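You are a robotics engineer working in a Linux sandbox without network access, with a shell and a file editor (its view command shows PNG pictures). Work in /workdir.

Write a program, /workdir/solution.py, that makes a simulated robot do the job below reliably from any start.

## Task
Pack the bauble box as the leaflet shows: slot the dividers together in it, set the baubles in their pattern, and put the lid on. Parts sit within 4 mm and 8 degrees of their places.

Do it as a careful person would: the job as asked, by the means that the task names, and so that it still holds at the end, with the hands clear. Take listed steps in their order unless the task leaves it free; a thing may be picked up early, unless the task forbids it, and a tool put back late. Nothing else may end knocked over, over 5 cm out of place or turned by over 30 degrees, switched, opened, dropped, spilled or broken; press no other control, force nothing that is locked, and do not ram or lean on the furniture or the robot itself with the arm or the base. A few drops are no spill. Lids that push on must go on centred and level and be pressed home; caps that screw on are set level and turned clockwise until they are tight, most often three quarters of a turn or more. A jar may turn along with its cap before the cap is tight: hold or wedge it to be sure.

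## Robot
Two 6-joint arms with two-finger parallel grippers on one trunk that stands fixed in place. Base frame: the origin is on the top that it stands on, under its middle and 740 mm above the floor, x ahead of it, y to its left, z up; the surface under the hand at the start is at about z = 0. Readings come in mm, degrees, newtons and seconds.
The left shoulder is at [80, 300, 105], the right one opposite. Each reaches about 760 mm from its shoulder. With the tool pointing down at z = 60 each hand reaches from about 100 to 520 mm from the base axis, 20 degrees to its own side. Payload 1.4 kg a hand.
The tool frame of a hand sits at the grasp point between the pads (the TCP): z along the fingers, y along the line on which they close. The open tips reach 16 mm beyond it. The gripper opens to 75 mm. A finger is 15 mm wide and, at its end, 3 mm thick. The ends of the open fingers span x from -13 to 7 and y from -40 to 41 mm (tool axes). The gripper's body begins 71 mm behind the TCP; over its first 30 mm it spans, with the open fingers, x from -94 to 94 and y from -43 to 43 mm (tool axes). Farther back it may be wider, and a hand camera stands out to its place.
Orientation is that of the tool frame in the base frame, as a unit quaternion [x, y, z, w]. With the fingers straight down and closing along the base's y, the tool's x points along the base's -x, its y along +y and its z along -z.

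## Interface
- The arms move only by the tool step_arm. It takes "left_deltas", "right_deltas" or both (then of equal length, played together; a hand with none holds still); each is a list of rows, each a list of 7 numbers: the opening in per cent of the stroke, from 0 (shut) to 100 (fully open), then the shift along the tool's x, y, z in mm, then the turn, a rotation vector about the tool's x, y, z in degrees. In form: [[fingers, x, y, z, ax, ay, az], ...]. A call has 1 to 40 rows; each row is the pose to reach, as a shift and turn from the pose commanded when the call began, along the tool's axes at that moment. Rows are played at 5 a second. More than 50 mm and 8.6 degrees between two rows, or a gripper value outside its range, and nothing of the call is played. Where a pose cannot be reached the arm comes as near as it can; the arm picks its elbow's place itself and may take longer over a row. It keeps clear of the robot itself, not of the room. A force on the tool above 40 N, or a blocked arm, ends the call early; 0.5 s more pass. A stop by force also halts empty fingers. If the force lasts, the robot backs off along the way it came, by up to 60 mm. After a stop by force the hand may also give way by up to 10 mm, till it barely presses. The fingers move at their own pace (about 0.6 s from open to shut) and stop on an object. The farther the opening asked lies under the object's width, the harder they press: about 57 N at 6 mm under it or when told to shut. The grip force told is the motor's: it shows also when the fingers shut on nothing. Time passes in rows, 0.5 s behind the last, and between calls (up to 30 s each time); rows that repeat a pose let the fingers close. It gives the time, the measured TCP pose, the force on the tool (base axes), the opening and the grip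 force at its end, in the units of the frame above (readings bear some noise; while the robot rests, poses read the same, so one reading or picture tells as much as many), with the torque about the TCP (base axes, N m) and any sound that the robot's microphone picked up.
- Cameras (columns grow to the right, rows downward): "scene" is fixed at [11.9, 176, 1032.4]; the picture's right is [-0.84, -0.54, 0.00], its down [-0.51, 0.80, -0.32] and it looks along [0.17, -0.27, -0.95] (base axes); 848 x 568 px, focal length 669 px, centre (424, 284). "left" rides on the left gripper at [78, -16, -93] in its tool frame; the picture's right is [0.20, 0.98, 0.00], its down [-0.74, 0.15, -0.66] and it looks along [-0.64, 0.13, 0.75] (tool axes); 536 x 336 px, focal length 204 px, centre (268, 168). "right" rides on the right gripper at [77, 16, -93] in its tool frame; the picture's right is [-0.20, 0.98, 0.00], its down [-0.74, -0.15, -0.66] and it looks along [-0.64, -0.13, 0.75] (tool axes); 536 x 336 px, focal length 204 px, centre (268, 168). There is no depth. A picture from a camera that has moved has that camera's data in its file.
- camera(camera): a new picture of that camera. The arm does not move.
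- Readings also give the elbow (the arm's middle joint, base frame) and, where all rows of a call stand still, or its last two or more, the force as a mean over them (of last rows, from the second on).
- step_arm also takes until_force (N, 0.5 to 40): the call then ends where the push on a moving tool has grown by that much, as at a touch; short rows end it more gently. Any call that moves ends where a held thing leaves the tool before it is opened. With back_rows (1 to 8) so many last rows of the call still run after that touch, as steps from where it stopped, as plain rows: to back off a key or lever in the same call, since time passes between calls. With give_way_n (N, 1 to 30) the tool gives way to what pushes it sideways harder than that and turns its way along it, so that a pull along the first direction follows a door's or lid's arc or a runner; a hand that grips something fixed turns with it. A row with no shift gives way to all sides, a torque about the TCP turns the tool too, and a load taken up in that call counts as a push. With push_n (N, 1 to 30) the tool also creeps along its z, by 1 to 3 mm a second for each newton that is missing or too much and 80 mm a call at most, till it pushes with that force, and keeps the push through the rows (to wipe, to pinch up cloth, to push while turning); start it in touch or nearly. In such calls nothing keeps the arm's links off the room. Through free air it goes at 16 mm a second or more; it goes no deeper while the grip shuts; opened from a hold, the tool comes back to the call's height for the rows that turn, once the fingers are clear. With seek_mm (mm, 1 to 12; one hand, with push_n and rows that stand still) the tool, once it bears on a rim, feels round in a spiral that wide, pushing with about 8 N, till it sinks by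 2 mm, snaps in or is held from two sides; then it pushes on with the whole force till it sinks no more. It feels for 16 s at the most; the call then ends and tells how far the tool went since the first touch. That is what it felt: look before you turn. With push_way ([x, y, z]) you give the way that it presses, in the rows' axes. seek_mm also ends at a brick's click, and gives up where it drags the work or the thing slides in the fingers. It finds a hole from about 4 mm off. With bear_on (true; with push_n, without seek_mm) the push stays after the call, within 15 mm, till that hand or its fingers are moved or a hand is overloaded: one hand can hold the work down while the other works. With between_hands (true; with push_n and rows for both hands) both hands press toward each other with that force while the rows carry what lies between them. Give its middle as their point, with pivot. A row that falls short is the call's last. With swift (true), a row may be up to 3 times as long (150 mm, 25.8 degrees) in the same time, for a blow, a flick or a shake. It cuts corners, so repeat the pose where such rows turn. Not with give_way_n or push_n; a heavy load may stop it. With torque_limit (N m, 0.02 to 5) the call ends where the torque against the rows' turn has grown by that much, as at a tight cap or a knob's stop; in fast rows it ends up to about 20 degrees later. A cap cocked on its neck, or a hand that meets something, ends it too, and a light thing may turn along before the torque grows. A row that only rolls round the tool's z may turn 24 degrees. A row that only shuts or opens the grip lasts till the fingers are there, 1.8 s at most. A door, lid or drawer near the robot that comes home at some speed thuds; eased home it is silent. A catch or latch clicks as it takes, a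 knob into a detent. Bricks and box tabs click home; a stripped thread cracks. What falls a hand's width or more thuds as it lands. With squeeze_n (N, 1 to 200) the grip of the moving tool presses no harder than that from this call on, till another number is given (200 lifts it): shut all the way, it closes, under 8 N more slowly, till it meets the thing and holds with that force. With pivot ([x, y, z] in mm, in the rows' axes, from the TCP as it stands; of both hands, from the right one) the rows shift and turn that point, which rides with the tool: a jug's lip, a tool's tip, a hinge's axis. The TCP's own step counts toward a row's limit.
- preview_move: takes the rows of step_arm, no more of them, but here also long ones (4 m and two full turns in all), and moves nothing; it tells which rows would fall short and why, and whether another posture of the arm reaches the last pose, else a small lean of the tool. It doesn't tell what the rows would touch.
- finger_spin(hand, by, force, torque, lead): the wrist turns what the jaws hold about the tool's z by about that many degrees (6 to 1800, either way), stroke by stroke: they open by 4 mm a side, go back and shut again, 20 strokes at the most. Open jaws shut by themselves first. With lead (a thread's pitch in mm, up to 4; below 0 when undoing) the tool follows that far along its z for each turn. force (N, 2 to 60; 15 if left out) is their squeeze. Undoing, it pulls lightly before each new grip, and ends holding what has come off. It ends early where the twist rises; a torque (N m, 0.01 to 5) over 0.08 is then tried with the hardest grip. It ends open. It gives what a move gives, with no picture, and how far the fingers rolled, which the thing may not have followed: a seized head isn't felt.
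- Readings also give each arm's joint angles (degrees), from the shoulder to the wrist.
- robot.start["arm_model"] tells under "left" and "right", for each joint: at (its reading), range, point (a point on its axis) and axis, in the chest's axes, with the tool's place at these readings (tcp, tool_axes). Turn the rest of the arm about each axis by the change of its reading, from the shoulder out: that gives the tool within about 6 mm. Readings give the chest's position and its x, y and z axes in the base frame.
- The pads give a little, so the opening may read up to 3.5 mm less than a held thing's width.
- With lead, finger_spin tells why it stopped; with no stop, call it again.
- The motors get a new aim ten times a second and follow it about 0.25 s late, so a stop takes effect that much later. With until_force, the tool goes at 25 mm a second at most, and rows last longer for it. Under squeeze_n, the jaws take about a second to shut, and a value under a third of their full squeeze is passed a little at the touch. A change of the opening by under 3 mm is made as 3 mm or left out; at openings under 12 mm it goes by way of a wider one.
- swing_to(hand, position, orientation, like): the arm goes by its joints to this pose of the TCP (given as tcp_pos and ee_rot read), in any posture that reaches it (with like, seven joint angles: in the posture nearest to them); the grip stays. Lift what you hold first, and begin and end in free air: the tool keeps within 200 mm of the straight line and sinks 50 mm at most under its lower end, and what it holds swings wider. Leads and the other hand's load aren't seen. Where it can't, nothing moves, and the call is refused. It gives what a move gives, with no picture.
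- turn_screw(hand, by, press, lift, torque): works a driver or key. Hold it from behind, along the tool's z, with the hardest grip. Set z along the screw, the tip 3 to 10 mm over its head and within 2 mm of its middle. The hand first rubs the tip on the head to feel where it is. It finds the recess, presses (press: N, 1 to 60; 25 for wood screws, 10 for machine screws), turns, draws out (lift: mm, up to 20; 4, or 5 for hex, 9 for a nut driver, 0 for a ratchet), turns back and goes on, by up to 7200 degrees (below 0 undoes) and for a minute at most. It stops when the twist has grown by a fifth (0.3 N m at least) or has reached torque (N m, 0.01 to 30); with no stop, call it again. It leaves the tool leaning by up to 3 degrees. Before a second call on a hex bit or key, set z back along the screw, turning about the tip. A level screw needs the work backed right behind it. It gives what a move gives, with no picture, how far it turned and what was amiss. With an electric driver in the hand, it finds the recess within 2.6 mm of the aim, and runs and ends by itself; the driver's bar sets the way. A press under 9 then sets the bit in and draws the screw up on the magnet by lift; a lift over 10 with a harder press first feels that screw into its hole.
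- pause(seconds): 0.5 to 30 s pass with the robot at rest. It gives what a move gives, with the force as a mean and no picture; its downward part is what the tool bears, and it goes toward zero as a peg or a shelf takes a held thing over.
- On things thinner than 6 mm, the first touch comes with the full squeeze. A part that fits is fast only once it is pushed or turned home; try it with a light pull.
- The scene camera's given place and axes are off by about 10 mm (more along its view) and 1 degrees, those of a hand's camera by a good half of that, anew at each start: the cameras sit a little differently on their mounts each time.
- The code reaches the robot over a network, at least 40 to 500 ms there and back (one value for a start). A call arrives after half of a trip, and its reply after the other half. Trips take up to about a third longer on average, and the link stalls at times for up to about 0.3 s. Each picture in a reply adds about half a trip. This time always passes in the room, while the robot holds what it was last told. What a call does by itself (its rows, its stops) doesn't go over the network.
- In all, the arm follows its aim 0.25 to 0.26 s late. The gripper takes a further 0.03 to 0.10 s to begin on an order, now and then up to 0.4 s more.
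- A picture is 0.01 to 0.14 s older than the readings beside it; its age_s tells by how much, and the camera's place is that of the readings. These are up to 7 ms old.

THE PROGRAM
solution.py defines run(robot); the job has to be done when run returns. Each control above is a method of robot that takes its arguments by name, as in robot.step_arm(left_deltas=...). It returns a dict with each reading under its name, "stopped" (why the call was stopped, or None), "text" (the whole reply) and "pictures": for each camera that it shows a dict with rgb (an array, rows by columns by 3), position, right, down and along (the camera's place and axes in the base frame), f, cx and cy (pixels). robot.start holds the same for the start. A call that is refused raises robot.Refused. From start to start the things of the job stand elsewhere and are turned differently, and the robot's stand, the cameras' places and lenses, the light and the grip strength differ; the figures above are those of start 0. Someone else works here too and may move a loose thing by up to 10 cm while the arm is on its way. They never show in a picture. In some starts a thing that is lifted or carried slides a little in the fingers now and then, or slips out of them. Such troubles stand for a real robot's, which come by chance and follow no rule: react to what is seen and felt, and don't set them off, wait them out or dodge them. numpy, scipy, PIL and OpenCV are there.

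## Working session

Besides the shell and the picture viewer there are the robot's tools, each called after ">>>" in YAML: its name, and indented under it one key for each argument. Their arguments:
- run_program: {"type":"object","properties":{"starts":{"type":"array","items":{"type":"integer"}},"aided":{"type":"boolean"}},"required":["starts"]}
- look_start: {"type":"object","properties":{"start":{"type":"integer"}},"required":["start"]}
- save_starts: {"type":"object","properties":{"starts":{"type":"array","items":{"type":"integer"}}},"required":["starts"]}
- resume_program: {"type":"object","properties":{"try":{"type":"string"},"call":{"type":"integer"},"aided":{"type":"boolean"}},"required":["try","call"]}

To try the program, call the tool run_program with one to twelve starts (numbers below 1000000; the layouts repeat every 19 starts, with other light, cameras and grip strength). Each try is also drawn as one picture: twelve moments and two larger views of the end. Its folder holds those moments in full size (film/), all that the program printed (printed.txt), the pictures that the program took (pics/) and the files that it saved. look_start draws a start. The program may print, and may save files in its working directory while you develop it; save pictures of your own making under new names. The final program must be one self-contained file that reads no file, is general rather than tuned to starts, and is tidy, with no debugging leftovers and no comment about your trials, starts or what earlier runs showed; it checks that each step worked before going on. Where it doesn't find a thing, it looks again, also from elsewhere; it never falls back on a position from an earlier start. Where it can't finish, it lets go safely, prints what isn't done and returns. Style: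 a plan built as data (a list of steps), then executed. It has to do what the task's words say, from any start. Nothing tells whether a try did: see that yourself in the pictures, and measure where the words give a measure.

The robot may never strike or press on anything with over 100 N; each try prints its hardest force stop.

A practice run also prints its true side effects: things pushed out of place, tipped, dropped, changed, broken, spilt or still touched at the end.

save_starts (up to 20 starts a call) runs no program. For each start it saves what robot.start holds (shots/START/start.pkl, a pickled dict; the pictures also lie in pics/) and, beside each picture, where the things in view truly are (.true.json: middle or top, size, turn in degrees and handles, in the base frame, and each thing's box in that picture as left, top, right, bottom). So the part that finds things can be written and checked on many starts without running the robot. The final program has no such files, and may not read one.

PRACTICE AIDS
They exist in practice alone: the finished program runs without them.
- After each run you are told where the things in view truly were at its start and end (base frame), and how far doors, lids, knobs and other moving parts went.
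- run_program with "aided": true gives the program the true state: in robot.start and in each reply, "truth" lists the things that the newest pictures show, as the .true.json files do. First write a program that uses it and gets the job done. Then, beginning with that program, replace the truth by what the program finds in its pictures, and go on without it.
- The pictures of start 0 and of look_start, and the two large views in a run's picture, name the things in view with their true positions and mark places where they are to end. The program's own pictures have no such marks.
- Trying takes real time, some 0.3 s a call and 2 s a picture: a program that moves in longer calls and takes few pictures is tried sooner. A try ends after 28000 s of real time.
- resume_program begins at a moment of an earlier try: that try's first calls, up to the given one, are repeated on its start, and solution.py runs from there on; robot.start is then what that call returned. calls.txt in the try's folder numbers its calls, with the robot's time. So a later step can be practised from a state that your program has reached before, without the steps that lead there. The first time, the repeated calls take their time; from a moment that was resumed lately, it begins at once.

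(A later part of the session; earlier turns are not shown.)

```bash
cd /workdir && cat src/things.py src/plan.py src/solids.py
```

```text
Jaws = collections.namedtuple("Jaws", "open release squeeze least most")


class Thing:
    """A part of the job at the pose where it was last seen. A hold is a tool pose in the part's own frame."""

    HEADROOM = 4.0

    def __init__(self, colour, pose, doubt=0.0):
        self.colour, self.pose, self.doubt, self.failures, self.tried = colour, pose, doubt, 0, []
        self.name = f"the {colour} {self.NAME}"

    @property
    def place(self):
        return self.pose[:3, 3]

    def merge(self, other):
        """Takes in another sighting of the same part; true if it has moved."""
        shifted = np.linalg.norm(other.place - self.place) > 3.0 + 2.0 * (self.doubt + other.doubt)
        if shifted or other.doubt < 1.3 * self.doubt:
            self.pose, self.doubt = other.pose, other.doubt
        return shifted

    def lay(self, pose):
        self.pose, self.doubt = pose, 3.0

    def lift(self, pose):
        """How far the part has to rise from a pose to pass over everything."""
        return ALL_BELOW + self.HEADROOM - (apply(pose, self.COVER[:, :3])[..., 2] - self.COVER[:, 3]).min(axis=-1)

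    def shunned(self, poses):
        """A cost for tool poses that are turned much like those with which it couldn't be taken."""
        return sum(40.0 * ramp(np.sum(poses[..., :3, :3] * old[:3, :3], axis=(-1, -2)), 2.85, 3.0) for old in self.tried)

    def missing(self, view, solids):
        """Whether the picture shows its place without it."""
        spots, eye = apply(self.pose, self.SPOTS), view.pose[:3, 3]
        pixels = view.project(spots)
        sight = view.clear(pixels) & (solids.gaps(np.linspace(spots, eye, 60)[1:]) > 0).all(axis=0)
        if np.linalg.norm(self.place - eye) > 400 or sight.mean() < 0.6:
            return False
        return sample(cv2.dilate(view.shade(self.colour), np.ones((5, 5), np.uint8)), pixels)[sight].mean() < 0.15

    def sights(self):
        return -UP[None]

    def sure(self):
        return True

    def clamped(self, in_hand):
        return in_hand


class Divider(Thing):
    NAME, JAWS, DISTANCES = "divider", Jaws(30.0, 14.0, 200, 0.6, 6.0), (190, 230, 280)
    SAME = frame(rz([0.0, 180.0]))
    COVER = np.array([[x, 0, z, 6] for x in np.linspace(-63, 63, 7) for z in (6, 34)], float)
    CORNERS = grid((-DIVIDER_HALF, DIVIDER_HALF), (-DIVIDER_THICK, DIVIDER_THICK), (0, DIVIDER_HEIGHT)).T
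    SPOTS = grid((-55, -40, -8, 8, 40, 55), (0,), (24, 34)).T

    @classmethod
    def find(cls, world, view, colour):
        return [cls(colour, levelled(fit.place, GROOVE_FLOOR), np.linalg.norm(fit.pose[:3, 3]) / 200)
                for fit in find_dividers(view, colour, world.open_ground(view, cls))]

    @staticmethod
    def solids(pose):
        return [block(pose, (DIVIDER_HALF, DIVIDER_THICK), DIVIDER_HEIGHT)]

    def sights(self):
        return np.array([unit(side * 0.75 * self.pose[:3, 1] - UP) for side in (-1, 1)])

    def edge_on(self, view):
        return abs(unit(apply(inverse(self.pose), view.pose[:3, 3]))[1]) < 0.3

    def missing(self, view, solids):
        return not self.edge_on(view) and super().missing(view, solids)

    def refit(self, world, view):
        """Measures the part anew in a close picture; false if that fails."""
        if self.edge_on(view):
            return False
        fit = fit_standing_divider(view, self.pose, self.colour, (5, 3, 2), 5.0)
        if fit is not None:
            self.pose = levelled(fit.place, GROOVE_FLOOR)
        return fit is not None

    @staticmethod
    def holds():
        """Holds by the top edge, and their costs: the camera should have the near end in sight."""
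        pitch, along = grid(range(-25, 51, 5), range(-12, 13, 4))
        turn = hand_turn(0 * pitch, pitch)
        holds = frame(turn, np.c_[along, 0 * along, 23 + 0 * along] - turn @ [1.0, 0.0, 16.0])
        near_end = apply(inverse(holds), [-DIVIDER_HALF, 0, 25])[:, 0]
        return holds, np.abs(pitch - 8) / 8 + 5 * ramp(near_end, 58, 72)

    def clamped(self, in_hand):
        """The pads lay a flat part into their own plane."""
        normal = in_hand[:3, 1]
        onto = np.array([0.0, np.sign(normal[1]), 0.0])
        return frame(rot(unit(np.cross(normal, onto)) * angle_between(normal, onto)) @ in_hand[:3, :3],
                     in_hand[:3, 3] * [1, 0, 1])

    def in_hand(self, view, guess):
        """The held part in the tool frame, as the hand's picture has it."""
        self.seen, self.fit = fit_held_divider(view, guess, self.colour, [0.5, 6.0, 0.4, 6.0, 0.4, 3.0])
        slid = self.seen is not None and (np.abs(offset_from(guess, self.seen)[[1, 3, 5]]) > [3.0, 2.5, 4.5]).any()
        return self.clamped(self.seen) if slid and (view.tool @ guess)[2, 3] > BOARD_TOP else guess

    @staticmethod
    def set_in(arm, put):
        return slide_home(arm, put, 55.0, (43.0, 29.0, 12.0, 0.0), 7.0)

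    def sits(self, world, place):
        """Whether its top edge runs where it should; the guides and notches leave it free only in height."""
        self.pose = place
        view, box = world.look_at_box(apply(place, DIVIDER_HEIGHT * UP), (200, 240, 290), self.sights())
        top = [edge for edge in divider_edges(self.colour, 0.0)(inverse(view.pose) @ box @ place) if edge.out[2] > 0]
        fit = Fit(view, inverse(view.pose) @ box @ place, top, [0.1, 4.0, 0.1, 0.1, 0.1, 8.0], (9, 4, 2), view.covered())
        ends = apply(inverse(box @ place) @ fit.place, np.outer([-1, 1], [60 if self.colour == "red" else LANE, 0, 0]))[:, 2]
        self.pose, self.report = fit.place, (ends, fit.support)
        return fit.support > 0.5 and np.abs(ends).max() < 3.5


class Bauble(Thing):
    NAME, JAWS, DISTANCES = "bauble", Jaws(22.0, 18.0, 12, 5.0, 13.0), (150, 175, 200, 240, 290)
    SAME = frame(rz(np.arange(0.0, 360.0, 10.0)))
    COVER = np.array([[0, 0, 0, BALL]], float)
    CORNERS = (BALL + 1) * unit(grid(*[(-1, -0.4, 0.4, 1)] * 3).T)
    SPOTS = grid(*[(-7, 7)] * 3).T

    def __init__(self, colour, pose, doubt):
        super().__init__(colour, pose, doubt)
        self.evidence = np.zeros(len(CAP_AXES))

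    @classmethod
    def find(cls, world, view, colour):
        return [cls(colour, frame(None, sphere.centre), sphere.doubt / 2)
                for sphere in find_spheres(view, colour, world.open_ground(view, cls)) if world.rested(sphere)]

    @property
    def axis(self):
        return self.pose[:3, 2]

    def merge(self, other):
        turn, shifted = self.pose[:3, :3], super().merge(other)
        self.pose = frame(turn, self.place)
        if shifted:
            self.lay(other.pose)
        return shifted

    def lay(self, pose):
        super().lay(pose)
        self.evidence = np.zeros(len(CAP_AXES))

    @staticmethod
    def solids(pose):
        return [ball(pose[:3, 3], BALL), ball(apply(pose, 19.5 * UP), 6.0)]

    @property
    def tilt(self):
        return angle_between(self.axis, UP)

    def sights(self):
        """From above at first; then toward the cap, which can be placed well only against the ball."""
        return -unit(1.1 * UP + self.axis)[None]

    def refit(self, world, view):
        """Measures its place, and adds to the evidence on where its cap points."""
        sphere, boxed = Sphere(view, self.place, self.colour, 0.3, hidden=world.hider(view)), world.in_box(self.place)
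        self.sound = sphere.sound(ON_TABLE, BOARD_TOP + BALL), round(sphere.sight, 2), round(sphere.support, 2), round(float(sphere.filled), 2)
        if world.rested(sphere):
            self.merge(Bauble(self.colour, frame(None, sphere.centre), sphere.doubt / 2))
        elif boxed and occupant(view, self.place, world.hider(view)) == self.colour:
            sphere.centre = self.place
        else:
            return False
        if not boxed or angle_between(sphere.ray, -UP) < 30.0:
            self.evidence = self.evidence + cap_evidence(sphere, 24.0 if boxed else 34.0)
        axis = best_axis(self.evidence) if self.evidence.any() else self.axis
        upright = angle_between(axis, UP) < (5.0 if world.rest_height(self.place) == IN_DIMPLE else 15.0)
        self.pose, self.doubt = frame(turn_onto(UP if upright else axis), sphere.centre), sphere.doubt / 2
        return True

    def sure(self):
        return self.evidence.max() > 1.7

    @staticmethod
    def holds():
        """Holds by the cap, with the fingers' corners down on the ball, and their costs."""
        pitch = np.arange(10.0, 56.0, 5.0)
        back = np.interp(pitch, [0, 10, 22, 35, 45, 55], [5.1, 4.5, 2.7, 0.6, -0.8, -2.0])
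        turn = hand_turn(0 * pitch, pitch)
        holds = frame(turn, np.c_[-back, 0 * back, 17.0 + 0 * back] - turn @ (FINGER_END * [1, 0, 1]))
        return holds, ((pitch - 20) / 12) ** 2

    def in_hand(self, view, guess):
        centre = apply(view.tool, guess[:3, 3])
        sphere = Sphere(view, centre, self.colour, 0.3)
        if sphere.support < 0.5 or sphere.filled < 0.5:
            return guess
        along = (centre - sphere.free) @ sphere.ray * sphere.doubt ** 2 / (sphere.doubt ** 2 + 1.0)
        return frame(guess[:3, :3], apply(inverse(view.tool), sphere.free + along * sphere.ray))

    @staticmethod
    def set_in(arm, put):
        return come_down(arm, moved(put, 1.0 * UP), 42.0, 10.0)

    def sits(self, world, place):
        """Whether its cap stands up over the middle of its cell."""
        evidence, earlier = 0.0, []
        for _ in range(3):
            view, box = world.look_at_box(place[:3, 3], self.DISTANCES, earlier=earlier)
            earlier.append(view.sight)
            self.lay(box @ place)
            sphere = Sphere(view, self.place, self.colour)
            sphere.centre = self.place
            evidence = evidence + cap_evidence(sphere, 16.0)
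            self.report = angle_between(best_axis(evidence), UP), evidence.max()
            if evidence.max() > 1.5 and CAP_MIDDLE * np.linalg.norm(best_axis(evidence)[:2]) < 3.8:
                return True
        return False


class Lid(Thing):
    NAME, JAWS, DISTANCES = "lid", Jaws(44.0, 36.0, 40, 18.0, 27.0), (220, 260, 310)
    SAME, HEADROOM = frame(rz([0.0, 90.0, 180.0, 270.0])), 38.0
    COVER = np.array([[x, y, 10, 10] for x in np.linspace(-67, 67, 5) for y in np.linspace(-67, 67, 5)], float)
    CORNERS = np.vstack([[KNOB_HEIGHT * UP + KNOB * grid(*[(-1, 1)] * 3).T],
                         apply(SAME, grid((LID_WINDOW, LID_HALF), (-LID_HALF, LID_HALF), (0, LID_TOP)).T),
                         apply(SAME, grid((0, LID_HALF), (-RIBBON, RIBBON), (LID_TOP - 2, LID_TOP)).T)])
    SPOTS = apply(SAME, [[68, y, LID_TOP] for y in (-50, -25, 25, 50)]).reshape(-1, 3)

    @classmethod
    def find(cls, world, view, colour):
        fit = find_lid(view)
        return [] if fit is None else [cls(colour, fit.place, np.linalg.norm(fit.pose[:3, 3]) / 200)]

    @staticmethod
    def solids(pose):
        return [block(pose, (LID_HALF, LID_HALF), LID_TOP), ball(apply(pose, KNOB_HEIGHT * UP), KNOB)]

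    def refit(self, world, view):
        fit = fit_lid(view, self.pose, (4, 4, 6, 10, 10, 6))
        if fit is not None:
            self.pose = fit.place
        return fit is not None

    @staticmethod
    def holds():
        """Holds by the knob, and their costs."""
        heading, pitch = grid(range(0, 90, 10), range(0, 41, 5))
        turn = hand_turn(heading, pitch)
        return frame(turn, KNOB_HEIGHT * UP - turn @ [0.0, 0.0, 8.0]), pitch / 6

    def in_hand(self, view, guess):
        fit = fit_lid(view, view.tool @ guess, (6, 6, 6, 5, 5, 5))
        return guess if fit is None else inverse(view.tool) @ fit.place

    @staticmethod
    def set_in(arm, put):
        return slide_home(arm, put, 22.0, (10.0,), 22.0)

    def sits(self, world, place):
        """Whether it lies level, as deep as it goes."""
        self.pose, earlier = world.box @ place, []
        for _ in range(3):
            view = world.look_at(apply(self.pose, LID_TOP * UP), self.DISTANCES, earlier=earlier)
            earlier.append(view.sight)
            if self.refit(world, view):
                corners = apply(self.pose @ self.SAME, [LID_HALF, LID_HALF, 0.0])[:, 2] - place[2, 3]
                self.report = corners
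                return np.abs(corners).max() < 3.5
        return False


ALL_BELOW = 64.0


def viewpoints(arm, target, solids, distances, rays, leans=(-20, 0, 20)):
    """Joint angles from which the camera has the target in view, with the way and the distance that it looks."""
    bearing = bearing_of(target - arm.chain.base)
    turn, pitch, lean, distance, ray = grid(range(-120, 121, 20), range(-20, 41, 10), leans, distances, rays)
    axes = hand_turn(bearing + turn, pitch, lean)
    sight = np.c_[-np.sin(np.radians(ray)), 0 * ray, np.cos(np.radians(ray))]
    reach = arm.mount[:3, 3] + distance[:, None] * sight
    q = arm.chain.solve(frame(axes, target - (axes @ reach[..., None])[..., 0]))
    sight = (axes @ sight[..., None])[..., 0]
    keep = (arm.margin(q) > 3.0) & (q[:, 1] > -40.0) & (angle_between(sight, -UP) < 62.0)
    if keep.any():
        keep[keep] = arm.clearance(q[keep], solids) > 8.0
    return q[keep], sight[keep], distance[keep]


def travel(start, q):
    """About how many seconds the way between joint angles takes."""
    turns = np.abs(q - start)
    return np.maximum((turns / Arm.JOINT_PACE).max(axis=-1), (turns[..., 0] + turns[..., 5]) / 10) / 5


def effort(arm, poses, lifts, solids, opening):
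    """The cost of working at each tool pose, coming down on it from so far above; infinite where that can't be done."""
    flat, lifts = poses.reshape(-1, 4, 4), np.broadcast_to(lifts, poses.shape[:-2]).ravel()
    q = np.array([arm.chain.solve(arm.above(flat, share * lifts)) for share in (0.0, 0.12, 0.25, 0.6, 1.0)])
    margin, cost = arm.margin(q).min(axis=0), np.full(len(flat), np.inf)
    keep = (margin > 1.5) & (flat[:, 2, 2] < -0.5) & (np.abs(flat[:, 2, 1]) < 0.5)
    if keep.any():
        gap = arm.clearance(q[::2, keep], solids, opening, loaded=False).min(axis=0)
        strain = np.abs(q[0, keep, 4] - 90) / 15 + np.abs(q[0, keep, 5]) / 60 + 8 * ramp(-q[0, keep, 2], -70, -28) ** 2
        cost[keep] = np.where(gap > 0.0, 8 * ramp(-margin[keep], -10, 0) ** 2 + 20 * ramp(-gap, -7, 0) ** 2 + strain
                              + 12 * np.abs(flat[keep, 2, 1]), np.inf)
    return cost.reshape(poses.shape[:-2])


class Solids:
    """Blocks with rounded edges, each a pose, half sizes and a radius, to keep clear of."""

    def __init__(self, items):
        poses, halves, radii = zip(*items)
        self.back, self.halves, self.radii = inverse(np.array(poses)), np.array(halves, float), np.array(radii, float)

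    def gaps(self, points):
        """Distance from each point to the nearest solid."""
        flat = np.reshape(points, (-1, 3)).astype(np.float32)
        least = np.full(len(flat), np.inf, np.float32)
        low, high = flat.min(axis=0), flat.max(axis=0)
        for back, half, radius in zip(self.back, self.halves, self.radii):
            middle = np.maximum(np.abs(apply(back, (low + high) / 2)) - half, 0.0)
            if np.linalg.norm(middle) - radius > np.linalg.norm(high - low) / 2 + 110.0:
                continue
            x, y, z = np.abs(np.float32(back[:3, :3]) @ flat.T + np.float32(back[:3, 3:])) - np.float32(half)[:, None]
            outside = np.sqrt(np.maximum(x, 0) ** 2 + np.maximum(y, 0) ** 2 + np.maximum(z, 0) ** 2)
            least = np.minimum(least, outside + np.minimum(np.maximum(np.maximum(x, y), z), 0) - np.float32(radius))
        return least.reshape(np.shape(points)[:-1])


def ball(centre, radius):
    return frame(None, centre), (0, 0, 0), radius


def rod(a, b, radius):
    a, b = np.asarray(a, float), np.asarray(b, float)
    return frame(turn_onto(b - a), (a + b) / 2), (0, 0, np.linalg.norm(b - a) / 2), radius


def block(pose, half, height):
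    """A block that stands on the origin of its pose."""
    return pose @ frame(None, [0, 0, height / 2]), (half[0], half[1], height / 2), 0.0


def hand_balls(opening, sign):
    """Balls (x, y, z, radius) in the tool frame that cover the hand: its body, then its fingers."""
    body = [[x, y, -80, 16] for x in (-80, -42, -5) for y in (-50, -17, 17, 50)]
    body += [[-44, 0, -118, 36], [-44, 0, -166, 44], [82, 18 * sign, -119, 28], [42, 8 * sign, -125, 18]]
    plate = [[4, 14, 2], [-2.5, 14, 2], [5, 7, 2], [-7.5, 7, 2], [5, -1, 2.5], [-13, -1, 2.5],
             [4, -10, 4], [-19, -10, 4], [4, -20, 5], [-27, -19, 5], [0, -32, 8], [-37, -28, 8],
             [-2, -52, 12], [-35, -50, 12], [-66, -50, 12]]
    fingers = [[x, side * (opening / 2 + radius - 0.5), z, radius] for x, z, radius in plate for side in (-1, 1)]
    return np.array(body + fingers, float)
```

```bash
cd /workdir && cat src/world.py
```

```text
PARKED = np.array([-40.0, -15.0, 100.0, 70.0, 90.0, 0.0])
ROBOT_FEET = [rod([0, 0, 0], [-20, 0, 700], 45)] + [rod([60, y, 0], [60, y, 70], 45) for y in (-300, 300)]
ROBOT_FEET += [rod([60, y - 80, 0], [60, y + 80, 0], 50) for y in (-300, 300)]
BOARD_HALF, BOARD_TO_GROOVES = (140.0, 105.0), 96.0
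DIMPLES = grid((14, -48, -110), (-64, 0, 64), (IN_DIMPLE,)).T


def bump(place, width):
    """A weight for each cell of the map that falls off around a place."""
    return np.exp(-0.5 * np.sum(((MAP - np.asarray(place)[:2]) / width) ** 2, axis=2))


def levelled(pose, z=0.0):
    return flat_pose(pose[0, 3], pose[1, 3], z, yaw_of(pose))


class World:
    """The arms, and what is known of the things on the table."""

    def __init__(self, robot, parts):
        self.robot, self.calibration, self.parts = robot, Calibration(), parts
        self.arms = {side: Arm(robot, side) for side in ("left", "right")}
        self.box, self.lanes, self.boards, self.leaflet_foot, self.left_edge = None, 0.0, {}, 450.0, 580.0
        self.loose, self.packed, self.dimples, self.unread = [], {}, [], []
        self.unseen, self.wood, self.lookouts = bump((300, 50), (170, 380)), np.zeros(MAP.shape[:2]), []
        for arm in self.arms.values():
            arm.fellow = self.arms["left" if arm.side == "right" else "right"]
            self.calibration.enrol(arm)
            self.calibration.see_tips(arm, View(robot.start["pictures"][arm.side]))

    def fixtures(self):
        """The table, the leaflet's slope, the walls behind and beside the table, and the robot's own feet."""
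        return [block(frame(None, [300, 0, -100]), (900, 900), 100),
                block(frame(ry(18), [self.leaflet_foot + 10, 100, 0]), (10, 900), 290),
                block(frame(None, [self.leaflet_foot + 290, 0, 0]), (100, 900), 900),
                block(frame(None, [300, self.left_edge + 85, 0]), (900, 100), 900),
                *ROBOT_FEET]

    def overhead(self, arm):
        """What an arm keeps clear of on its way above the table."""
        return Solids(self.fixtures() + [block(frame(), (900, 900), ALL_BELOW)] + arm.fellow.solids())

    def around(self, without=None, extra=()):
        """What a hand keeps clear of down among the things."""
        items = self.fixtures() + [block(board, BOARD_HALF, BOARD_TOP) for board in self.boards.values()] + list(extra)
        items += [(self.box @ frame(None, (low + high) / 2), (high - low) / 2, 0.0) for low, high in np.array(wall_blocks())]
        items += [solid for thing in self.loose if thing is not without for solid in thing.solids(thing.pose)]
        items += [solid for step, thing in self.packed.items() if thing is not without
                  for solid in thing.solids(self.box @ step.place)]
        return Solids(items)

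    def beside(self, arm, without=None):
        """The same, with the other arm parked."""
        return self.around(without, arm.fellow.solids(PARKED))

    def hider(self, view):
        """A test for the points that the box's walls or its dividers hide in a picture."""
        blocks, back = wall_blocks(), inverse(self.box)
        for step in self.packed:
            if step.kind is Divider:
                corners = apply(step.place, Divider.CORNERS)
                blocks.append([corners.min(axis=0), corners.max(axis=0)])
        return lambda points: shadowed(apply(back, points), apply(back, view.pose[:3, 3]), blocks)

    def in_box(self, place):
        return np.abs(apply(inverse(self.box), place)[:2]).max() < BOX_INNER

    def rest_height(self, place):
        """How high the centre of a bauble lies that rests at a place."""
        if self.in_box(place):
            return IN_BOX
        if any(np.linalg.norm(dimple[:2] - place[:2]) < 12 for dimple in self.dimples):
            return IN_DIMPLE
        on_board = any((np.abs(apply(inverse(board), place)[:2]) < BOARD_HALF).all() for board in self.boards.values())
        return BOARD_TOP + BALL if on_board else ON_TABLE

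    def park(self, arm):
        if np.abs(arm.joints - PARKED).max() > 5.0:
            arm.go(PARKED, self.overhead(arm))

    def go(self, arm, goal, **options):
        """Takes an arm through free air, with the other one out of its way."""
        self.park(arm.fellow)
        arm.go(goal, self.overhead(arm), **options)

    def look_at(self, target, distances, sights=(-UP,), earlier=(), rays=(15, 24)):
        """Pictures a target along one of the sights, as nearly as may be, and not along the earlier ones."""
        busy, options = [arm for arm in self.arms.values() if arm.held], []
        for arm in busy or self.arms.values():
            solids = Solids(self.fixtures() + [block(frame(), (900, 900), ALL_BELOW)] + arm.fellow.solids(PARKED))
            q, sight, distance = viewpoints(arm, target, solids, distances, rays)
            cost = 0.5 * angle_between(sight[:, None], np.array(sights)).min(axis=1) + 0.15 * distance
            cost += 3.0 * (travel(arm.joints, q) + travel(arm.fellow.joints, PARKED))
            for old in earlier:
                cost += 1.2 * np.maximum((12.0 if self.box is not None and self.in_box(target) else 32.0) - angle_between(sight, old), 0.0)
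            options += [(cost.min(), arm.side, q[np.argmin(cost)])] if len(q) else []
        if not options:
            raise Failure("no camera can get a view of that place")
        _, side, goal = min(options)
        self.go(self.arms[side], goal)
        view = self.arms[side].look()
        view.sight = unit(target - view.pose[:3, 3])
        return view

    def calibrate(self):
        """Learns both arms' errors from views of the box, and gives the views."""
        views = []
        for arm in self.arms.values():
            arm.swing(arm.joints)
        for arm in self.arms.values():
            self.park(arm.fellow)
            done, taken, lost = [], 0, self.box is None
            places = itertools.cycle([(320, 60), (300, 200), (300, -100), (200, 60), (400, 60)])
            for distance in (380, 200, 300, 220, 260, 200, 330, 240, 300, 200, 280, 340):
                target = np.r_[next(places), BOX_HEIGHT] if lost else self.box[:3, 3] + BOX_HEIGHT * UP
                q, sight, _ = viewpoints(arm, target, self.overhead(arm), [380] if lost else [distance, distance + 90], [20])
                if not len(q):
                    continue
                novelty = np.min([np.linalg.norm((q - old) * [1, 1, 1, 0.7, 1, 0.4], axis=1) for old in done]
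                                 + [np.full(len(q), 55.0)], axis=0)
                done.append(q[np.argmax(novelty - 0.6 * angle_between(sight, -UP) - 6.0 * travel(arm.joints, q))])
                self.go(arm, done[-1])
                views.append(arm.look())
                self.calibration.see_tips(arm, views[-1])
                fit = find_box(views[-1], rough=True)
                lost = fit is None and (self.box is None or not lost)
                if fit is not None:
                    taken += self.calibration.see_box(arm, fit)
                    self.box = levelled(arm.pose @ arm.mount @ fit.pose)
                if taken >= (3 if arm.side == "left" else 4):
                    break
            if taken < 2:
                raise Failure(f"the {arm.side} camera didn't find the box")
        for view in views:
            view.tool = view.arm.errors.tool(*view.state)
            view.pose = view.tool @ view.arm.mount
        return views

    def see_box(self, view, anywhere=True):
        """The box as this picture has it, or None; keeps track of its place and of the way that its guides run."""
        fit = fit_box(view, self.box, False, (10, 5, 3, 2), True) if self.wanted(Divider, "green") == 0 else None
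        fit = fit or fit_box(view, self.box, False, (10, 5, 3, 2)) or (find_box(view) if anywhere else None)
        if fit is None:
            return None
        place = fit.place @ frame(rz(90.0 * np.round(wrap(yaw_of(self.box) - yaw_of(fit.place)) / 90.0)))
        if not self.packed:
            (red, seen), (other_red, other_seen) = (lane_redness(view, place @ frame(rz(turn))) for turn in (0, 90))
            self.lanes = min(self.lanes, 1.0) + red / (seen + 10.0) - other_red / (other_seen + 10.0)
            if self.lanes < 0.0:
                place, self.lanes = place @ frame(rz(90)), -self.lanes
        self.box = levelled(place)
        return place

    def look_at_box(self, spot=(0.0, 0.0, BOX_HEIGHT), distances=(200, 240, 290), sights=(-UP,), earlier=()):
        """A picture of a spot in the box, and the box as it has it. The sights are given in the box's axes."""
        earlier, wide = list(earlier), False
        for _ in range(6):
            target = apply(self.box, spot)
            view = self.look_at(target, (330, 390) if wide else distances, sights @ self.box[:3, :3].T, earlier)
            place = self.see_box(view)
            if place is not None and not wide and np.linalg.norm(apply(place, spot) - target) < 25.0:
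                self.see_cells(view, place)
                return view, place
            wide, earlier = place is None, earlier + [view.sight] * (place is None)
        raise Failure("the box isn't to be seen")

    def see_cells(self, view, box):
        """Takes note of baubles that have fallen into the box."""
        if self.wanted(Divider, "green") == 0:
            for step in self.parts:
                if step.kind is Bauble and step not in self.packed:
                    centre = apply(box, step.place[:3, 3])
                    colour = occupant(view, centre, self.hider(view))
                    if colour and len(self.known(Bauble, colour)) < self.wanted(Bauble, colour):
                        self.take_in(Bauble(colour, frame(None, centre), 3.0))

    def lose(self, thing):
        """Forgets a part that isn't where it was; it is looked for around there."""
        self.loose = [other for other in self.loose if other is not thing]
        self.unseen += bump(thing.place, 90.0)

    def wanted(self, kind, colour):
        """How many such parts are still to be packed."""
        return sum(step.kind is kind and step.colour == colour and step not in self.packed for step in self.parts)

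    def known(self, kind, colour):
        return [thing for thing in self.loose if isinstance(thing, kind) and thing.colour == colour]

    def open_ground(self, view, kind):
        """The cells of the map on which such a loose part may be looked for in this picture."""
        spots = np.dstack([MAP, np.full(MAP.shape[:2], 24.0)])
        taken = ROBOT_FEET + [block(self.box, (BOX_HALF + 8,) * 2, 60)]
        taken += [ball(apply(lid.pose, 10 * UP), 45.0) for lid in self.known(Lid, "pink")]
        if kind is Bauble:
            taken += [block(thing.pose, (DIVIDER_HALF, 8.0), 60) for thing in self.loose if isinstance(thing, Divider)]
        if len(self.boards) == 2:
            middle = np.mean([board[1, 3] for board in self.boards.values()])
            taken.append(block(frame(None, [self.leaflet_foot + 200, middle, 0]), (200, 270), 60))
        return (Solids(taken).gaps(spots) > 6.0) & (np.linalg.norm(spots - view.pose[:3, 3], axis=2) < 480)

    def see_table(self, view):
        """Keeps track of how far the table is known to reach, and of where it has been looked over."""
        table, sight = view.from_above(np.float32(view.table), 0.0)
        rows = np.nonzero((cv2.erode(table, np.ones((3, 3), np.uint8)) > 0.9).sum(axis=0) > 15)[0]
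        self.left_edge = max([self.left_edge, *MAP[0, rows, 1]])
        distance = np.linalg.norm(np.dstack([MAP, 0 * table]) - view.pose[:3, 3], axis=2)
        self.unseen *= 1.0 - 0.85 * cv2.erode(sight, np.ones((17, 17), np.uint8)) * ramp(-distance, -520, -380)
        wood = view.from_above(view.shade("wood"), BOARD_TOP)[0]
        self.wood = np.maximum(self.wood, cv2.erode(wood, np.ones((3, 3), np.uint8)))

    def note(self, view):
        """Brings what is known of the loose parts up to date with a picture. Baubles wait till the boards are known."""
        other = view.arm.fellow.solids(view.other_joints)
        for thing in self.loose:
            if thing.missing(view, self.around(thing, other)):
                self.lose(thing)
        sorts = dict.fromkeys((step.kind, step.colour) for step in self.parts if step not in self.packed)
        for kind, colour in sorted(sorts, key=lambda sort: sort[0] is Bauble):
            if kind is Bauble and len(self.boards) < 2:
                self.unread.append(view)
                break
            for thing in kind.find(self, view, colour):
                if Solids(other).gaps(np.linspace(thing.place, view.pose[:3, 3], 20)).min() > 0:
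                    self.take_in(thing)
            if kind is Divider and not any(step.colour == colour for step in self.packed):
                self.place_board(colour)

    def take_in(self, thing):
        for old in self.known(type(thing), thing.colour):
            if isinstance(thing, Lid) or np.linalg.norm(old.place - thing.place) < 30.0:
                return old.merge(thing)
        self.loose.append(thing)

    def rested(self, sphere):
        """Sets a sighted bauble down on what lies under it; false if its outline speaks against every such place."""
        heights = np.array([IN_DIMPLE, IN_BOX, ON_TABLE, BOARD_TOP + BALL])
        heights = [z for z in heights if self.rest_height(sphere.at_height(z, 0.0)) == z and sphere.sound(z, z)]
        if heights:
            sphere.centre = sphere.at_height(min(heights, key=lambda z: abs(z - sphere.free[2])))
        return bool(heights) or (sphere.doubt < 2.0 and sphere.sound(ON_TABLE, ALL_BELOW))

    def place_board(self, colour):
        """Two dividers in their grooves tell where their board and its dimples are; the leaflet stands behind."""
        for first, second in itertools.combinations(self.known(Divider, colour), 2):
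            if np.abs(np.abs(apply(inverse(first.pose), second.place)) - [0, 48, 0]).max() < 8:
                yaw = np.mean([wrap(yaw_of(divider.pose) + 90.0, 180.0) for divider in (first, second)])
                middle = flat_pose(*(first.place + second.place)[:2] / 2, 0.0, yaw)
                self.boards[colour] = middle @ frame(None, [-BOARD_TO_GROOVES, 0, 0])
                self.leaflet_foot = max(apply(board, [158.0, 0, 0])[0] for board in self.boards.values())
                if colour == "green":
                    self.dimples = list(apply(self.boards[colour], DIMPLES))

    def inspect(self, thing):
        """Looks closely at a loose part; one that can't be made out there is forgotten."""
        earlier, seen = [], False
        for _ in range(3):
            view = self.look_at(thing.place, thing.DISTANCES, thing.sights(), earlier)
            earlier.append(view.sight)
            self.note(view)
            if thing not in self.loose:
                return False
            seen = thing.refit(self, view) or seen
            if seen and thing.sure():
                break
        if not seen:
            self.lose(thing)
        return seen

    def search(self, enough, looks=12):
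        """Looks over the table, each time where least is known of it, until enough is found."""
        for _ in range(looks):
            if enough():
                break
            for board in self.boards.values():
                self.wood *= (np.abs((MAP - board[:2, 3]) @ board[:2, :2]) > np.add(BOARD_HALF, 25.0)).any(axis=2)
            ground = (MAP[..., 0] < self.leaflet_foot + 20) & (MAP[..., 1] < self.left_edge + 60)
            weight = cv2.GaussianBlur(np.float32((self.unseen + 3.0 * self.wood) * ground), (0, 0), 20.0)
            spot = np.r_[MAP[np.unravel_index(np.argmax(weight), weight.shape)], 20.0]
            earlier = [sight for old, sight in self.lookouts if np.linalg.norm(old - spot) < 130]
            self.unseen *= 1.0 - 0.5 * bump(spot, 70.0)
            self.wood *= 1.0 - 0.5 * bump(spot, 70.0)
            try:
                view = self.look_at(spot, (270, 310, 360), [unit([0.4, 0.0, -1.0])], earlier[-3:], (20, 28))
            except Failure:
                continue
            self.lookouts.append((spot, view.sight))
            self.see_box(view, anywhere=False)
            self.see_table(view)
            self.note(view)
        return enough()

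    def all_known(self):
        return all(len(self.known(step.kind, step.colour)) >= self.wanted(step.kind, step.colour) for step in self.parts)

    def survey(self):
        """Finds the box, then the boards by their dividers, then the other parts."""
        views = self.calibrate()
        self.unseen = bump(self.box[:3, 3] + [40, 0, 0], (170, 330))
        for view in views:
            self.see_box(view)
            self.see_table(view)
            self.note(view)
        self.unseen = np.sqrt(self.unseen * bump(self.box[:3, 3] + [40, 0, 0], (170, 330)))
        if not self.search(lambda: len(self.boards) == 2, 20):
            raise Failure("the dividers aren't to be found")
        while self.unread:
            self.note(self.unread.pop(0))
        self.search(self.all_known, 6)
```

```bash
cd /workdir && cat src/arm.py src/dev.py
```

```text
class Failure(Exception):
    """A step didn't work out; it may be tried again."""


class Arm:
    """One arm, moved in true joint angles: the calibration and the joints' friction are allowed for."""

    JOINT_PACE = np.array([7.0, 7.0, 8.0, 8.0, 8.0, 8.0])
    STIFFNESS = np.array([80.0, 80.0, 80.0, 40.0, 20.0, 20.0])
    IN_THE_OPEN = np.array([20.0, -12.0, 98.0, 72.0, 90.0])
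    GUARDED = np.array([[41, 13, -145, 31], [-40, 0, -119, 56], [-9, -32, -85, 22], [-19, 22, -98, 36]], float)
    BOWS = sorted(itertools.product((-10, 0, 6, 12, 20, 30, 42), (-40, -26, -14, 0, 5, 14, 26)), key=np.linalg.norm)

    def __init__(self, robot, side):
        self.robot, self.side, self.motors = robot, side, Chain(side)
        self.friction, self.sag = np.array([0.25, 0.65, 0.6, 0.3, 0.4, 0.3]), np.zeros(6)
        self.slack, self.read, self.held, self.fellow = 0.0, None, None, None
        self.take(robot.start)
        self.aim, self.grip = self.motors.tool(self.read), self.opening
        self.given_mount = inverse(self.aim) @ picture_pose(robot.start["pictures"][side])
        self.correct(np.zeros(len(Errors.SPREAD)))

    def errors_for(self, values):
        return Errors(values, self.motors, self.given_mount)

    def correct(self, values):
        self.errors = self.errors_for(values)
        self.chain, self.mount = Chain(self.side, self.errors.stand), self.errors.mount

    def take(self, reply):
        """Keeps the readings of a reply."""
        read = np.delete(reply[f"{self.side}_joint angles"], 2).astype(float)
        finer = self.motors.solve(frame(self.motors.tool(read)[:3, :3], reply[f"{self.side}_tcp_pos"]))
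        read = finer if np.abs(finer - read).max() < 0.3 else read
        if self.read is not None:
            self.slack = self.slack_after(self.slack, read[0] - self.read[0])
        self.read, self.opening = read, float(reply[f"{self.side}_opening"])
        self.force, self.stopped = np.array(reply[f"{self.side}_force"], float), reply.get("stopped")

    @staticmethod
    def slack_after(slack, turn):
        return float(np.clip(slack - turn / Errors.PLAY, -1.0, 1.0))

    def read_for(self, q, slack=0.0):
        """The readings at true joint angles."""
        return q - self.errors.offsets(q - self.errors.offsets(q), slack)

    @property
    def joints(self):
        return self.read + self.errors.offsets(self.read, self.slack)

    @property
    def pose(self):
        return self.chain.tool(self.joints)

    def margin(self, q):
        """How far true joint angles keep from the ends of their ranges."""
        read = self.read_for(q)
        return np.minimum(read - Chain.LOW, Chain.HIGH - read).min(axis=-1)

    def above(self, pose, height):
        """A tool pose raised by a height, and leant out a little if the arm is at the end of its range there.

        Near the arm's foot, fingers that point back are drawn out and straightened on the way.
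        """
        near = np.linalg.norm((pose[..., :3, 3] - self.chain.base)[..., :2], axis=-1) < 150.0
        out = height * near * np.maximum(pose[..., 2, 0], 0.0) / np.maximum(-pose[..., 2, 2], 0.5)
        shift = np.multiply.outer(height, UP) - out[..., None] * unit(pose[..., :3, 2] * [1, 1, 0])
        pose = frame(pose[..., :3, :3] @ ry(-0.3 * out), pose[..., :3, 3] + shift)
        read, pivot = self.read_for(self.chain.solve(pose)), 30.0 * UP
        lean = np.clip(np.maximum(read[..., 3] - 85.0, (36.0 - read[..., 2]) / 4), 0.0, 0.09 * height)
        plane = rz(self.chain.sign * read[..., 0])
        turn = plane @ ry(-lean) @ np.swapaxes(plane, -1, -2) @ pose[..., :3, :3]
        return frame(turn, apply(pose, pivot) - turn @ pivot)

    def balls(self, opening, loaded=True):
        return np.vstack([hand_balls(opening, self.motors.sign)] + ([self.held.balls()] if self.held and loaded else []))

    def clearance(self, q, solids, opening=None, loaded=True):
        """Least gap of hand, load and forearm to the solids and to the arm's own upper part."""
        tool = self.chain.tool(q)
        built = self.motors.solve(tool)
        _, elbow, hinge, _ = self.motors.links(built)
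        balls = self.balls(self.opening if opening is None else opening, loaded)
        hand = (solids.gaps(apply(tool, balls[:, :3])) - balls[:, 3]).min(axis=-1)
        forearm = solids.gaps(np.stack([hinge, (hinge + elbow) / 2, elbow], axis=-2)) - [70.0, 45.0, 45.0]
        own = self.motors.from_upper_arm(built, balls, 0.0) - 30.0
        guarded = self.motors.from_upper_arm(self.read_for(q), self.GUARDED * [1, self.motors.sign, 1, 1], 75.0)
        return np.min([hand, forearm.min(axis=-1), own, guarded], axis=0)

    def solids(self, q=None):
        shoulder, elbow, hinge, tool = self.chain.links(self.joints if q is None else q)
        return [rod(shoulder, elbow, 45), rod(elbow, hinge, 50), rod(hinge, apply(tool, [-44, 0, -110]), 50),
                (tool @ frame(None, [3, 0, -60]), (90, 60, 65), 10.0)]

    def swing(self, q):
        """Goes to joint angles by the robot's own means, which also fixes the commanded pose."""
        read = self.read_for(q)
        aim = self.motors.tool(read)
        self.take(self.robot.swing_to(hand=self.side, position=aim[:3, 3].tolist(), like=np.insert(read, 2, 0).tolist(),
                                      orientation=Rotation.from_matrix(aim[:3, :3]).as_quat().tolist()))
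        self.aim = self.motors.tool(self.read) if self.stopped else aim

    def send(self, aims, **options):
        """Plays motor angles, a row each; false if the robot stopped."""
        poses, last = [], self.motors.solve(self.aim)
        for aim in aims:
            for count in itertools.count(1):
                part = self.motors.tool(np.linspace(last, aim, count + 1))
                steps = np.abs([np.linalg.norm(offset_from(a, b).reshape(2, 3), axis=1) for a, b in zip(part, part[1:])])
                if (steps < [8.5, 49.0]).all():
                    break
            poses, last = poses + list(part[1:]), aim
        while poses:
            steps = np.array([offset_from(self.aim, pose) for pose in poses[:40]])
            count = int(np.argmax(np.r_[np.linalg.norm(steps[:, :3], axis=1) > 165.0, True]))
            rows = np.c_[np.full(count, self.grip / 0.75), steps[:count, 3:], steps[:count, :3]]
            self.take(self.robot.step_arm(**{f"{self.side}_deltas": rows.tolist()}, **options))
            if self.stopped:
                self.aim = self.motors.tool(self.read)
                return False
            self.aim, poses = poses[count - 1], poses[count:]
        return True

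    def follow(self, path, free=True, **options):
        """Follows true joint angles, a row each. In free air it learns how far the joints trail."""
        aims, last, slack, way = [], self.joints, self.slack, np.zeros(6)
        start = last
        for q in path:
            way, slack = np.clip(way + (q - last) / 0.12, -1, 1), self.slack_after(slack, q[0] - last[0])
            aims.append(self.read_for(q, slack) + self.sag + self.friction * way)
            last = q
        done = self.send(aims, **options)
        if done and free:
            short = np.clip(last - self.joints, -0.5, 0.5) * (np.abs(last - start) > 1.0) * (np.abs(way) == 1.0)
            self.friction = np.clip(self.friction + 0.12 * short * way, 0.1, 1.6)
            self.sag = np.clip(self.sag + 0.12 * short, -1.0, 1.0)
        return done

    def line(self, *poses, pace=12.0, free=True, **options):
        """Moves the tool in straight lines through the poses, at about so many mm a row."""
        path, last = [], self.pose
        for number, pose in enumerate(poses, 1):
            turn, shift = rotvec(last[:3, :3].T @ pose[:3, :3]), pose[:3, 3] - last[:3, 3]
            count = int(np.ceil(max(np.linalg.norm(shift), 2.5 * np.linalg.norm(turn), 0.1) / pace))
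            for share in shares(count, number == len(poses)):
                path.append(self.chain.solve(frame(last[:3, :3] @ rot(turn * share), last[:3, 3] + shift * share)))
            last = pose
        if self.margin(np.array(path)).min() < -1.0:
            raise Failure("a straight move is out of reach")
        return self.follow(path, free, **options)

    def settle(self, pose, across=0.9, height=1.3, tries=3):
        """Corrects the tool's place until it is near enough to the pose."""
        for _ in range(tries):
            miss = pose[:3, 3] - self.pose[:3, 3]
            if np.hypot(miss[0], miss[1]) < across and abs(miss[2]) < height:
                return True
            self.follow([self.chain.solve(pose)], False)
        return False

    def bowed(self, start, goal, solids, room=18.0):
        """A way between joint angles, bowed up, back or out as far as the solids ask for, and the room that it spares."""
        share = np.linspace(0, 1, 25)[:, None]
        near = np.minimum(self.clearance(np.array([start, goal]), solids), room)
        wanted = np.minimum(np.minimum(near[0] + 150 * share, near[1] + 150 * (1 - share)), room)[:, 0] - 2.0
        bow = np.sin(np.pi / 2 * np.clip(np.minimum(share, 1 - share) / 0.3, 0, 1))
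        best = None
        for lift, back in self.BOWS:
            path = start + (goal - start) * (share ** 2 * (3 - 2 * share) if lift or back else share)
            path = path + bow * [0, -lift, back, 0, 0, 0]
            path[1:-1] += np.clip(self.read_for(path[1:-1]), Chain.LOW + 1, Chain.HIGH - 1) - self.read_for(path[1:-1])
            spare = (self.clearance(path, solids) - wanted).min()
            if best is None or spare > best[0]:
                best = spare, path
            if spare >= 0:
                break
        return best

    def route(self, goal, solids):
        """A way through the joints to the goal: direct, or else by way of a posture in the open."""
        spare, path = self.bowed(self.joints, goal, solids)
        if spare < -4.0:
            middle = np.r_[self.IN_THE_OPEN, (self.joints[5] + goal[5]) / 2]
            spares, legs = zip(self.bowed(self.joints, middle, solids), self.bowed(middle, goal, solids))
            if min(spares) > spare:
                spare, path = min(spares), np.vstack(legs)
        if spare < -12.0:
            raise Failure("no clear way for the arm")
        return path

    def go(self, goal, solids, **options):
        """Moves through free air to a tool pose or to joint angles."""
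        path = self.route(self.chain.solve(goal) if goal.ndim == 2 else goal, solids)
        tools = self.chain.tool(path)
        steps = np.array([np.linalg.norm(offset_from(a, b).reshape(2, 3), axis=1) for a, b in zip(tools, tools[1:])])
        cost = np.maximum((steps / [7.8, 42.0]).max(axis=1), (np.abs(np.diff(path, axis=0)) / self.JOINT_PACE).max(axis=1))
        run = np.r_[0.0, np.cumsum(cost + 1e-6)]
        stops = run[-1] * shares(int(np.ceil(run[-1])), True)
        if not self.follow(np.column_stack([np.interp(stops, run, joint) for joint in path.T]), **options):
            raise Failure(f"the {self.side} arm stopped: {self.stopped}")
        if np.abs(path[-1] - self.joints).max() > 8.0:
            self.swing(path[-1])

    def set_grip(self, opening, **options):
        """Opens or shuts the fingers while the arm keeps its place, and waits till they rest."""
        self.grip, here = opening, self.read + self.sag
        for _ in range(4):
            before = self.opening
            self.send([here], **options)
            if min(abs(self.opening - before), abs(self.opening - opening) - 1.0) < 0.8:
                break

    def yielding(self, force):
        """How far the motors' aims must lie beyond the joints for the tool to push with a force."""
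        places = self.chain.tool(self.joints + np.vstack([np.zeros(6), 0.01 * np.eye(6)]))[:, :3, 3]
        return np.degrees(np.degrees((places[1:] - places[0]) / 10.0) @ force / self.STIFFNESS)

    def press(self, force, rows=2):
        """Pushes down with about so many newtons, and eases off again."""
        here, beyond = self.read + self.sag, self.yielding(-force * UP)
        done = self.send([here + share * beyond for share in [0.25, 0.5, 0.75] + [1.0] * rows])
        lowest = self.pose
        self.send([self.read + self.sag + share * beyond for share in (0.5 * done, 0.0)])
        return lowest

    def look(self):
        view = View(self.robot.camera(camera=self.side)["pictures"][self.side], self.opening)
        view.pose, view.tool, view.arm, view.state = self.pose @ self.mount, self.pose, self, (self.read, self.slack)
        view.other_joints = self.fellow.joints
        return view


def shares(count, ease):
    """Parts of a way for so many rows; eased, one more row slows down at the end."""
    if not ease:
        return np.arange(1, count + 1) / count
    return np.r_[np.arange(1, count) / count, 1.0 - 0.25 / count, 1.0]


import pickle, time, builtins, traceback
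np.set_printoptions(precision=1, suppress=True, linewidth=200)
_log = None
def log(*a):
    builtins.print(f'{SPY.t:6.1f} #{SPY.n} p{SPY.pics}', *a, file=_log); _log.flush()
class Keeper(pickle.Pickler):
    def persistent_id(s, o):
        if o is SPY or o is SPY._r: return 'robot'
        if isinstance(o, type) and globals().get(o.__name__) is o: return 'G:' + o.__name__
        if isinstance(o, Step): return f'S:{PLAN.index(o)}'
        if callable(o) and not isinstance(o, type) and getattr(o, '__name__', '') == 'misses_of': return 'none'
def print(*a):
    builtins.print(*a); log('PRINT', *a)
    try: Keeper(open(f'state{SPY.n}.pkl', 'wb')).dump(SPY.W)
    except Exception as e: log('nodump', repr(e))
class Spy:
    """development only: logs every call"""
    def __init__(s, robot):
        s._r, s.start, s.Refused = robot, robot.start, robot.Refused
        s.truth, s.t, s.last = robot.start.get('truth'), robot.start['t'], robot.start
        s.f = open('log.pkl', 'wb'); s.calls = open('moves.pkl', 'wb'); s.n = 0; s.tags = []; s.W = None; s.pics = 0
    def __getattr__(s, name):
        def call(**kw):
            r = getattr(s._r, name)(**kw); s.n += 1; tag = '/'.join(s.tags[-2:])
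            s.t = r.get('t', s.t)
            if name == 'camera':
                s.truth = r.get('truth'); c = kw['camera']; a = s.W.arms.get(c)
                pickle.dump(dict(tag=tag, cam=c, call=s.n, pic=r['pictures'][c], truth=s.truth, read=a and a.read, slack=a and a.slack, tool=a and a.pose,
                    camera=a and a.pose @ a.mount, given=a and a.given_mount, opening=a and a.opening, box=s.W.box,
                    held=a and a.held and (a.held.thing.name, a.held.in_hand)), s.f); s.f.flush(); s.pics += 1
            elif name != 'preview_move':
                s.last = r
                pickle.dump((s.n, name, tag, kw, {k: v for k, v in r.items() if k not in ('pictures', 'truth')}), s.calls); s.calls.flush()
                extra = [l for l in r['text'].split('\n') if l and not l.startswith(('left_', 'right_', 'chest', 't:', 'stops so far')) and 'joints allow' not in l]
                if extra or r.get('stopped'): log('   !', r.get('stopped'), *extra)
            return r
        return call
def true_of(thing, pose):
    T = [t for t in SPY.truth or [] if thing.NAME in t['name'] and 'box' not in t['name'] and (thing.NAME == 'lid' or thing.colour in t['name'])]
    if not T: return ''
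    c = apply(pose, [0, 0, {'divider': 20, 'bauble': 3, 'lid': 21}[thing.NAME]])
    t = min(T, key=lambda t: np.linalg.norm(t['centre'] - c))
    yaw = '' if thing.NAME == 'bauble' else f" dyaw {wrap(yaw_of(pose) - t['yaw'], 90):.1f}"
    return f"| est-true {c - t['centre']} tilt {angle_between(pose[:3, 2], UP):.0f}/{t['tilt']}{yaw}"
def in_box(thing, place):
    B = [t for t in SPY.truth or [] if t['name'] == 'bauble box']
    if not B: return ''
    yaw = yaw_of(SPY.W.box); box = flat_pose(*B[0]['centre'][:2], 0, yaw + wrap(B[0]['yaw'] - yaw, 90))
    return 'SLOT' + true_of(thing, box @ place)
def spy_on(owner, name, after=None, tag=True):
    f = owner[name] if isinstance(owner, dict) else getattr(owner, name)
    def g(*a, **k):
        if tag: SPY.tags.append(name)
        r = 'EXC'
        try:
            r = f(*a, **k); return r
        finally:
            if tag: SPY.tags.pop()
            if after:
                try: after(r, *a, **k)
                except Exception as e: log('devlog', name, repr(e))
    if isinstance(owner, dict): owner[name] = g
    else: setattr(owner, name, g)
def _box(r, W, view, **k):
    B = [t for t in SPY.truth or [] if t['name'] == 'bauble box']
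    if r is None: log('    box not seen')
    elif not B or np.linalg.norm(r[:2, 3] - B[0]['centre'][:2]) > 2 or abs(r[2, 3]) > 1.5: log('    box', r[:3, 3], f'yaw {yaw_of(r):.1f} tilt {angle_between(r[:3, 2], UP):.1f} lanes {W.lanes:.1f}', *[(t['centre'], t['yaw']) for t in B])
def _held(r, g):
    p = g.arm.pose @ g.in_hand; t = g.thing; x = ''
    if t.NAME == 'divider': x = f"fit {None if t.seen is None else offset_from(g.in_hand, t.seen)} sup {t.fit.support:.2f} {t.fit.hits}"
    log('    held', f'open {g.arm.opening}', g.in_hand[:3, 3], true_of(t, p), x)
def _line(r, arm, *poses, **k):
    if SPY.tags[-1:] and SPY.tags[-1] in ('slide_home', 'wiggle', 'come_down') and np.abs(arm.pose[:3, 3] - poses[-1][:3, 3]).max() > 3.5: log('      line', SPY.tags[-1], f'z {poses[-1][2, 3]:.0f} miss', arm.pose[:3, 3] - poses[-1][:3, 3], offset_from(poses[-1], arm.pose)[:3], 'F', arm.force)
_run = run
def run(robot):
    global SPY, _log
    _log = open('dev.txt', 'w'); SPY = Spy(robot); G = globals()
    init = World.__init__
    def init2(W, *a): SPY.W = W; init(W, *a)
    World.__init__ = init2
    spy_on(World, 'calibrate'); spy_on(World, 'search')
    spy_on(World, 'survey', lambda r, W: [log('known', t.name, t.place, true_of(t, t.pose)) for t in W.loose] + [log('leaflet', W.leaflet_foot, 'left edge', W.left_edge)])
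    spy_on(World, 'see_box', _box, False)
    spy_on(World, 'inspect', lambda r, W, t: log('  inspect', t.name, r, t.place, true_of(t, t.pose)))
    spy_on(G, 'pick', lambda r, W, g: log('  pick', r, g.arm.side, g.thing.name, f'cost {g.cost:.0f} rel {angle_between(g.in_hand[:3, 2], -UP):.0f} open {g.arm.opening}', g.arm.joints))
    spy_on(Grasp, 'look', _held, False)
    spy_on(G, 'bring_over', lambda r, W, g, p: log('  over', r is not None, g.arm.joints)); spy_on(G, 'put_down', lambda r, *a: log('  put_down', r))
    spy_on(G, 'relay', lambda r, *a: log('  relay', r)); spy_on(G, 'come_down', lambda r, arm, pose, *a: log('     down', arm.pose[:3, 3] - pose[:3, 3]))
    spy_on(G, 'empty_dimple', lambda r, v, d: log('    dimple', d, r))
    spy_on(G, 'slide_home', lambda r, *a: log('  slide_home', r)); spy_on(G, 'wiggle'); spy_on(Arm, 'line', _line, False)
    spy_on(Arm, 'press', lambda r, arm, *a: log('      press', r[:3, 3], 'after', arm.pose[:3, 3]))
    for K in (Divider, Bauble, Lid):
        spy_on(K, 'refit', lambda r, t, W, v: log('    refit', r, t.place, true_of(t, t.pose), f'raw {angle_between(best_axis(t.evidence), UP):.0f} ev {t.evidence.max():.2f} ' + ' '.join(map(str, t.sound))if t.NAME == 'bauble' else ''), False)
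        spy_on(K, 'sits', lambda r, t, W, p: log('  sits', r, getattr(t, 'report', ''), in_box(t, p)))
    def stop(r, W, s):
        if SPY.pics > 170: raise SystemError('too long')
    _note = World.note
    def note(W, v): stop(0, 0, 0); _note(W, v)
    World.note = note
    spy_on(G, 'do', lambda r, W, s: log('STEP', s.name, r))
    if robot.start['t'] > 50:
        def resumed(W):
            W.calibrate(); T = {}
            for arm in W.arms.values():
                W.go(arm, np.array([10.0, 0, 95, 70, 90, 0])); arm.look(); T.update({(t['name'], tuple(t['centre'])): t for t in SPY.truth})
            SPY.camera(camera='scene'); T.update({(t['name'], tuple(t['centre'])): t for t in SPY.truth})
            B = [t for t in T.values() if t['name'] == 'bauble box'][0]; W.box = flat_pose(*B['centre'][:2], 0, B['yaw']); W.lanes = 1.0
            for step in PLAN:
                c = apply(W.box @ step.place, [0, 0, {'divider': 20, 'bauble': 3, 'lid': 21}[step.kind.NAME]])
                if any(step.kind.NAME in t['name'] and 'box' not in t['name'] and np.linalg.norm(c - t['centre']) < 6 for t in T.values()):
                    W.packed[step] = step.kind(step.colour, W.box @ step.place, 1.0)
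            for t in json.load(open(f"/workdir/shots/{int(os.getcwd().split('start')[-1].split('_')[0]) % 19}/pics/000_scene.true.json"))['things']:
                if 'divider' in t['name']: W.loose.append(Divider(t['name'].split()[0], flat_pose(*t['centre'][:2], 6, t['yaw'])))
            W.place_board('red'); W.place_board('green'); W.loose = []
            log('resumed with', len(W.packed), W.boards.keys()); W.search(W.all_known, 8)
        import json, os
        World.survey = resumed; _do = G['do']; G['do'] = lambda W, s: s in W.packed or _do(W, s)
    if robot.start['t'] > 50:
        SPY.start = dict(robot.start); SPY.start['pictures'] = {}
        for c in ('left', 'right'):
            r = robot.camera(camera=c); SPY.start['pictures'][c] = r['pictures'][c]
            for k, v in r.items():
                if k != 'pictures': SPY.start.setdefault(k, v)
        log('start keys', list(SPY.start))
    try: _run(SPY)
    except Exception: print(traceback.format_exc())
    builtins.print('end t', SPY.t, 'pics', SPY.pics)
```

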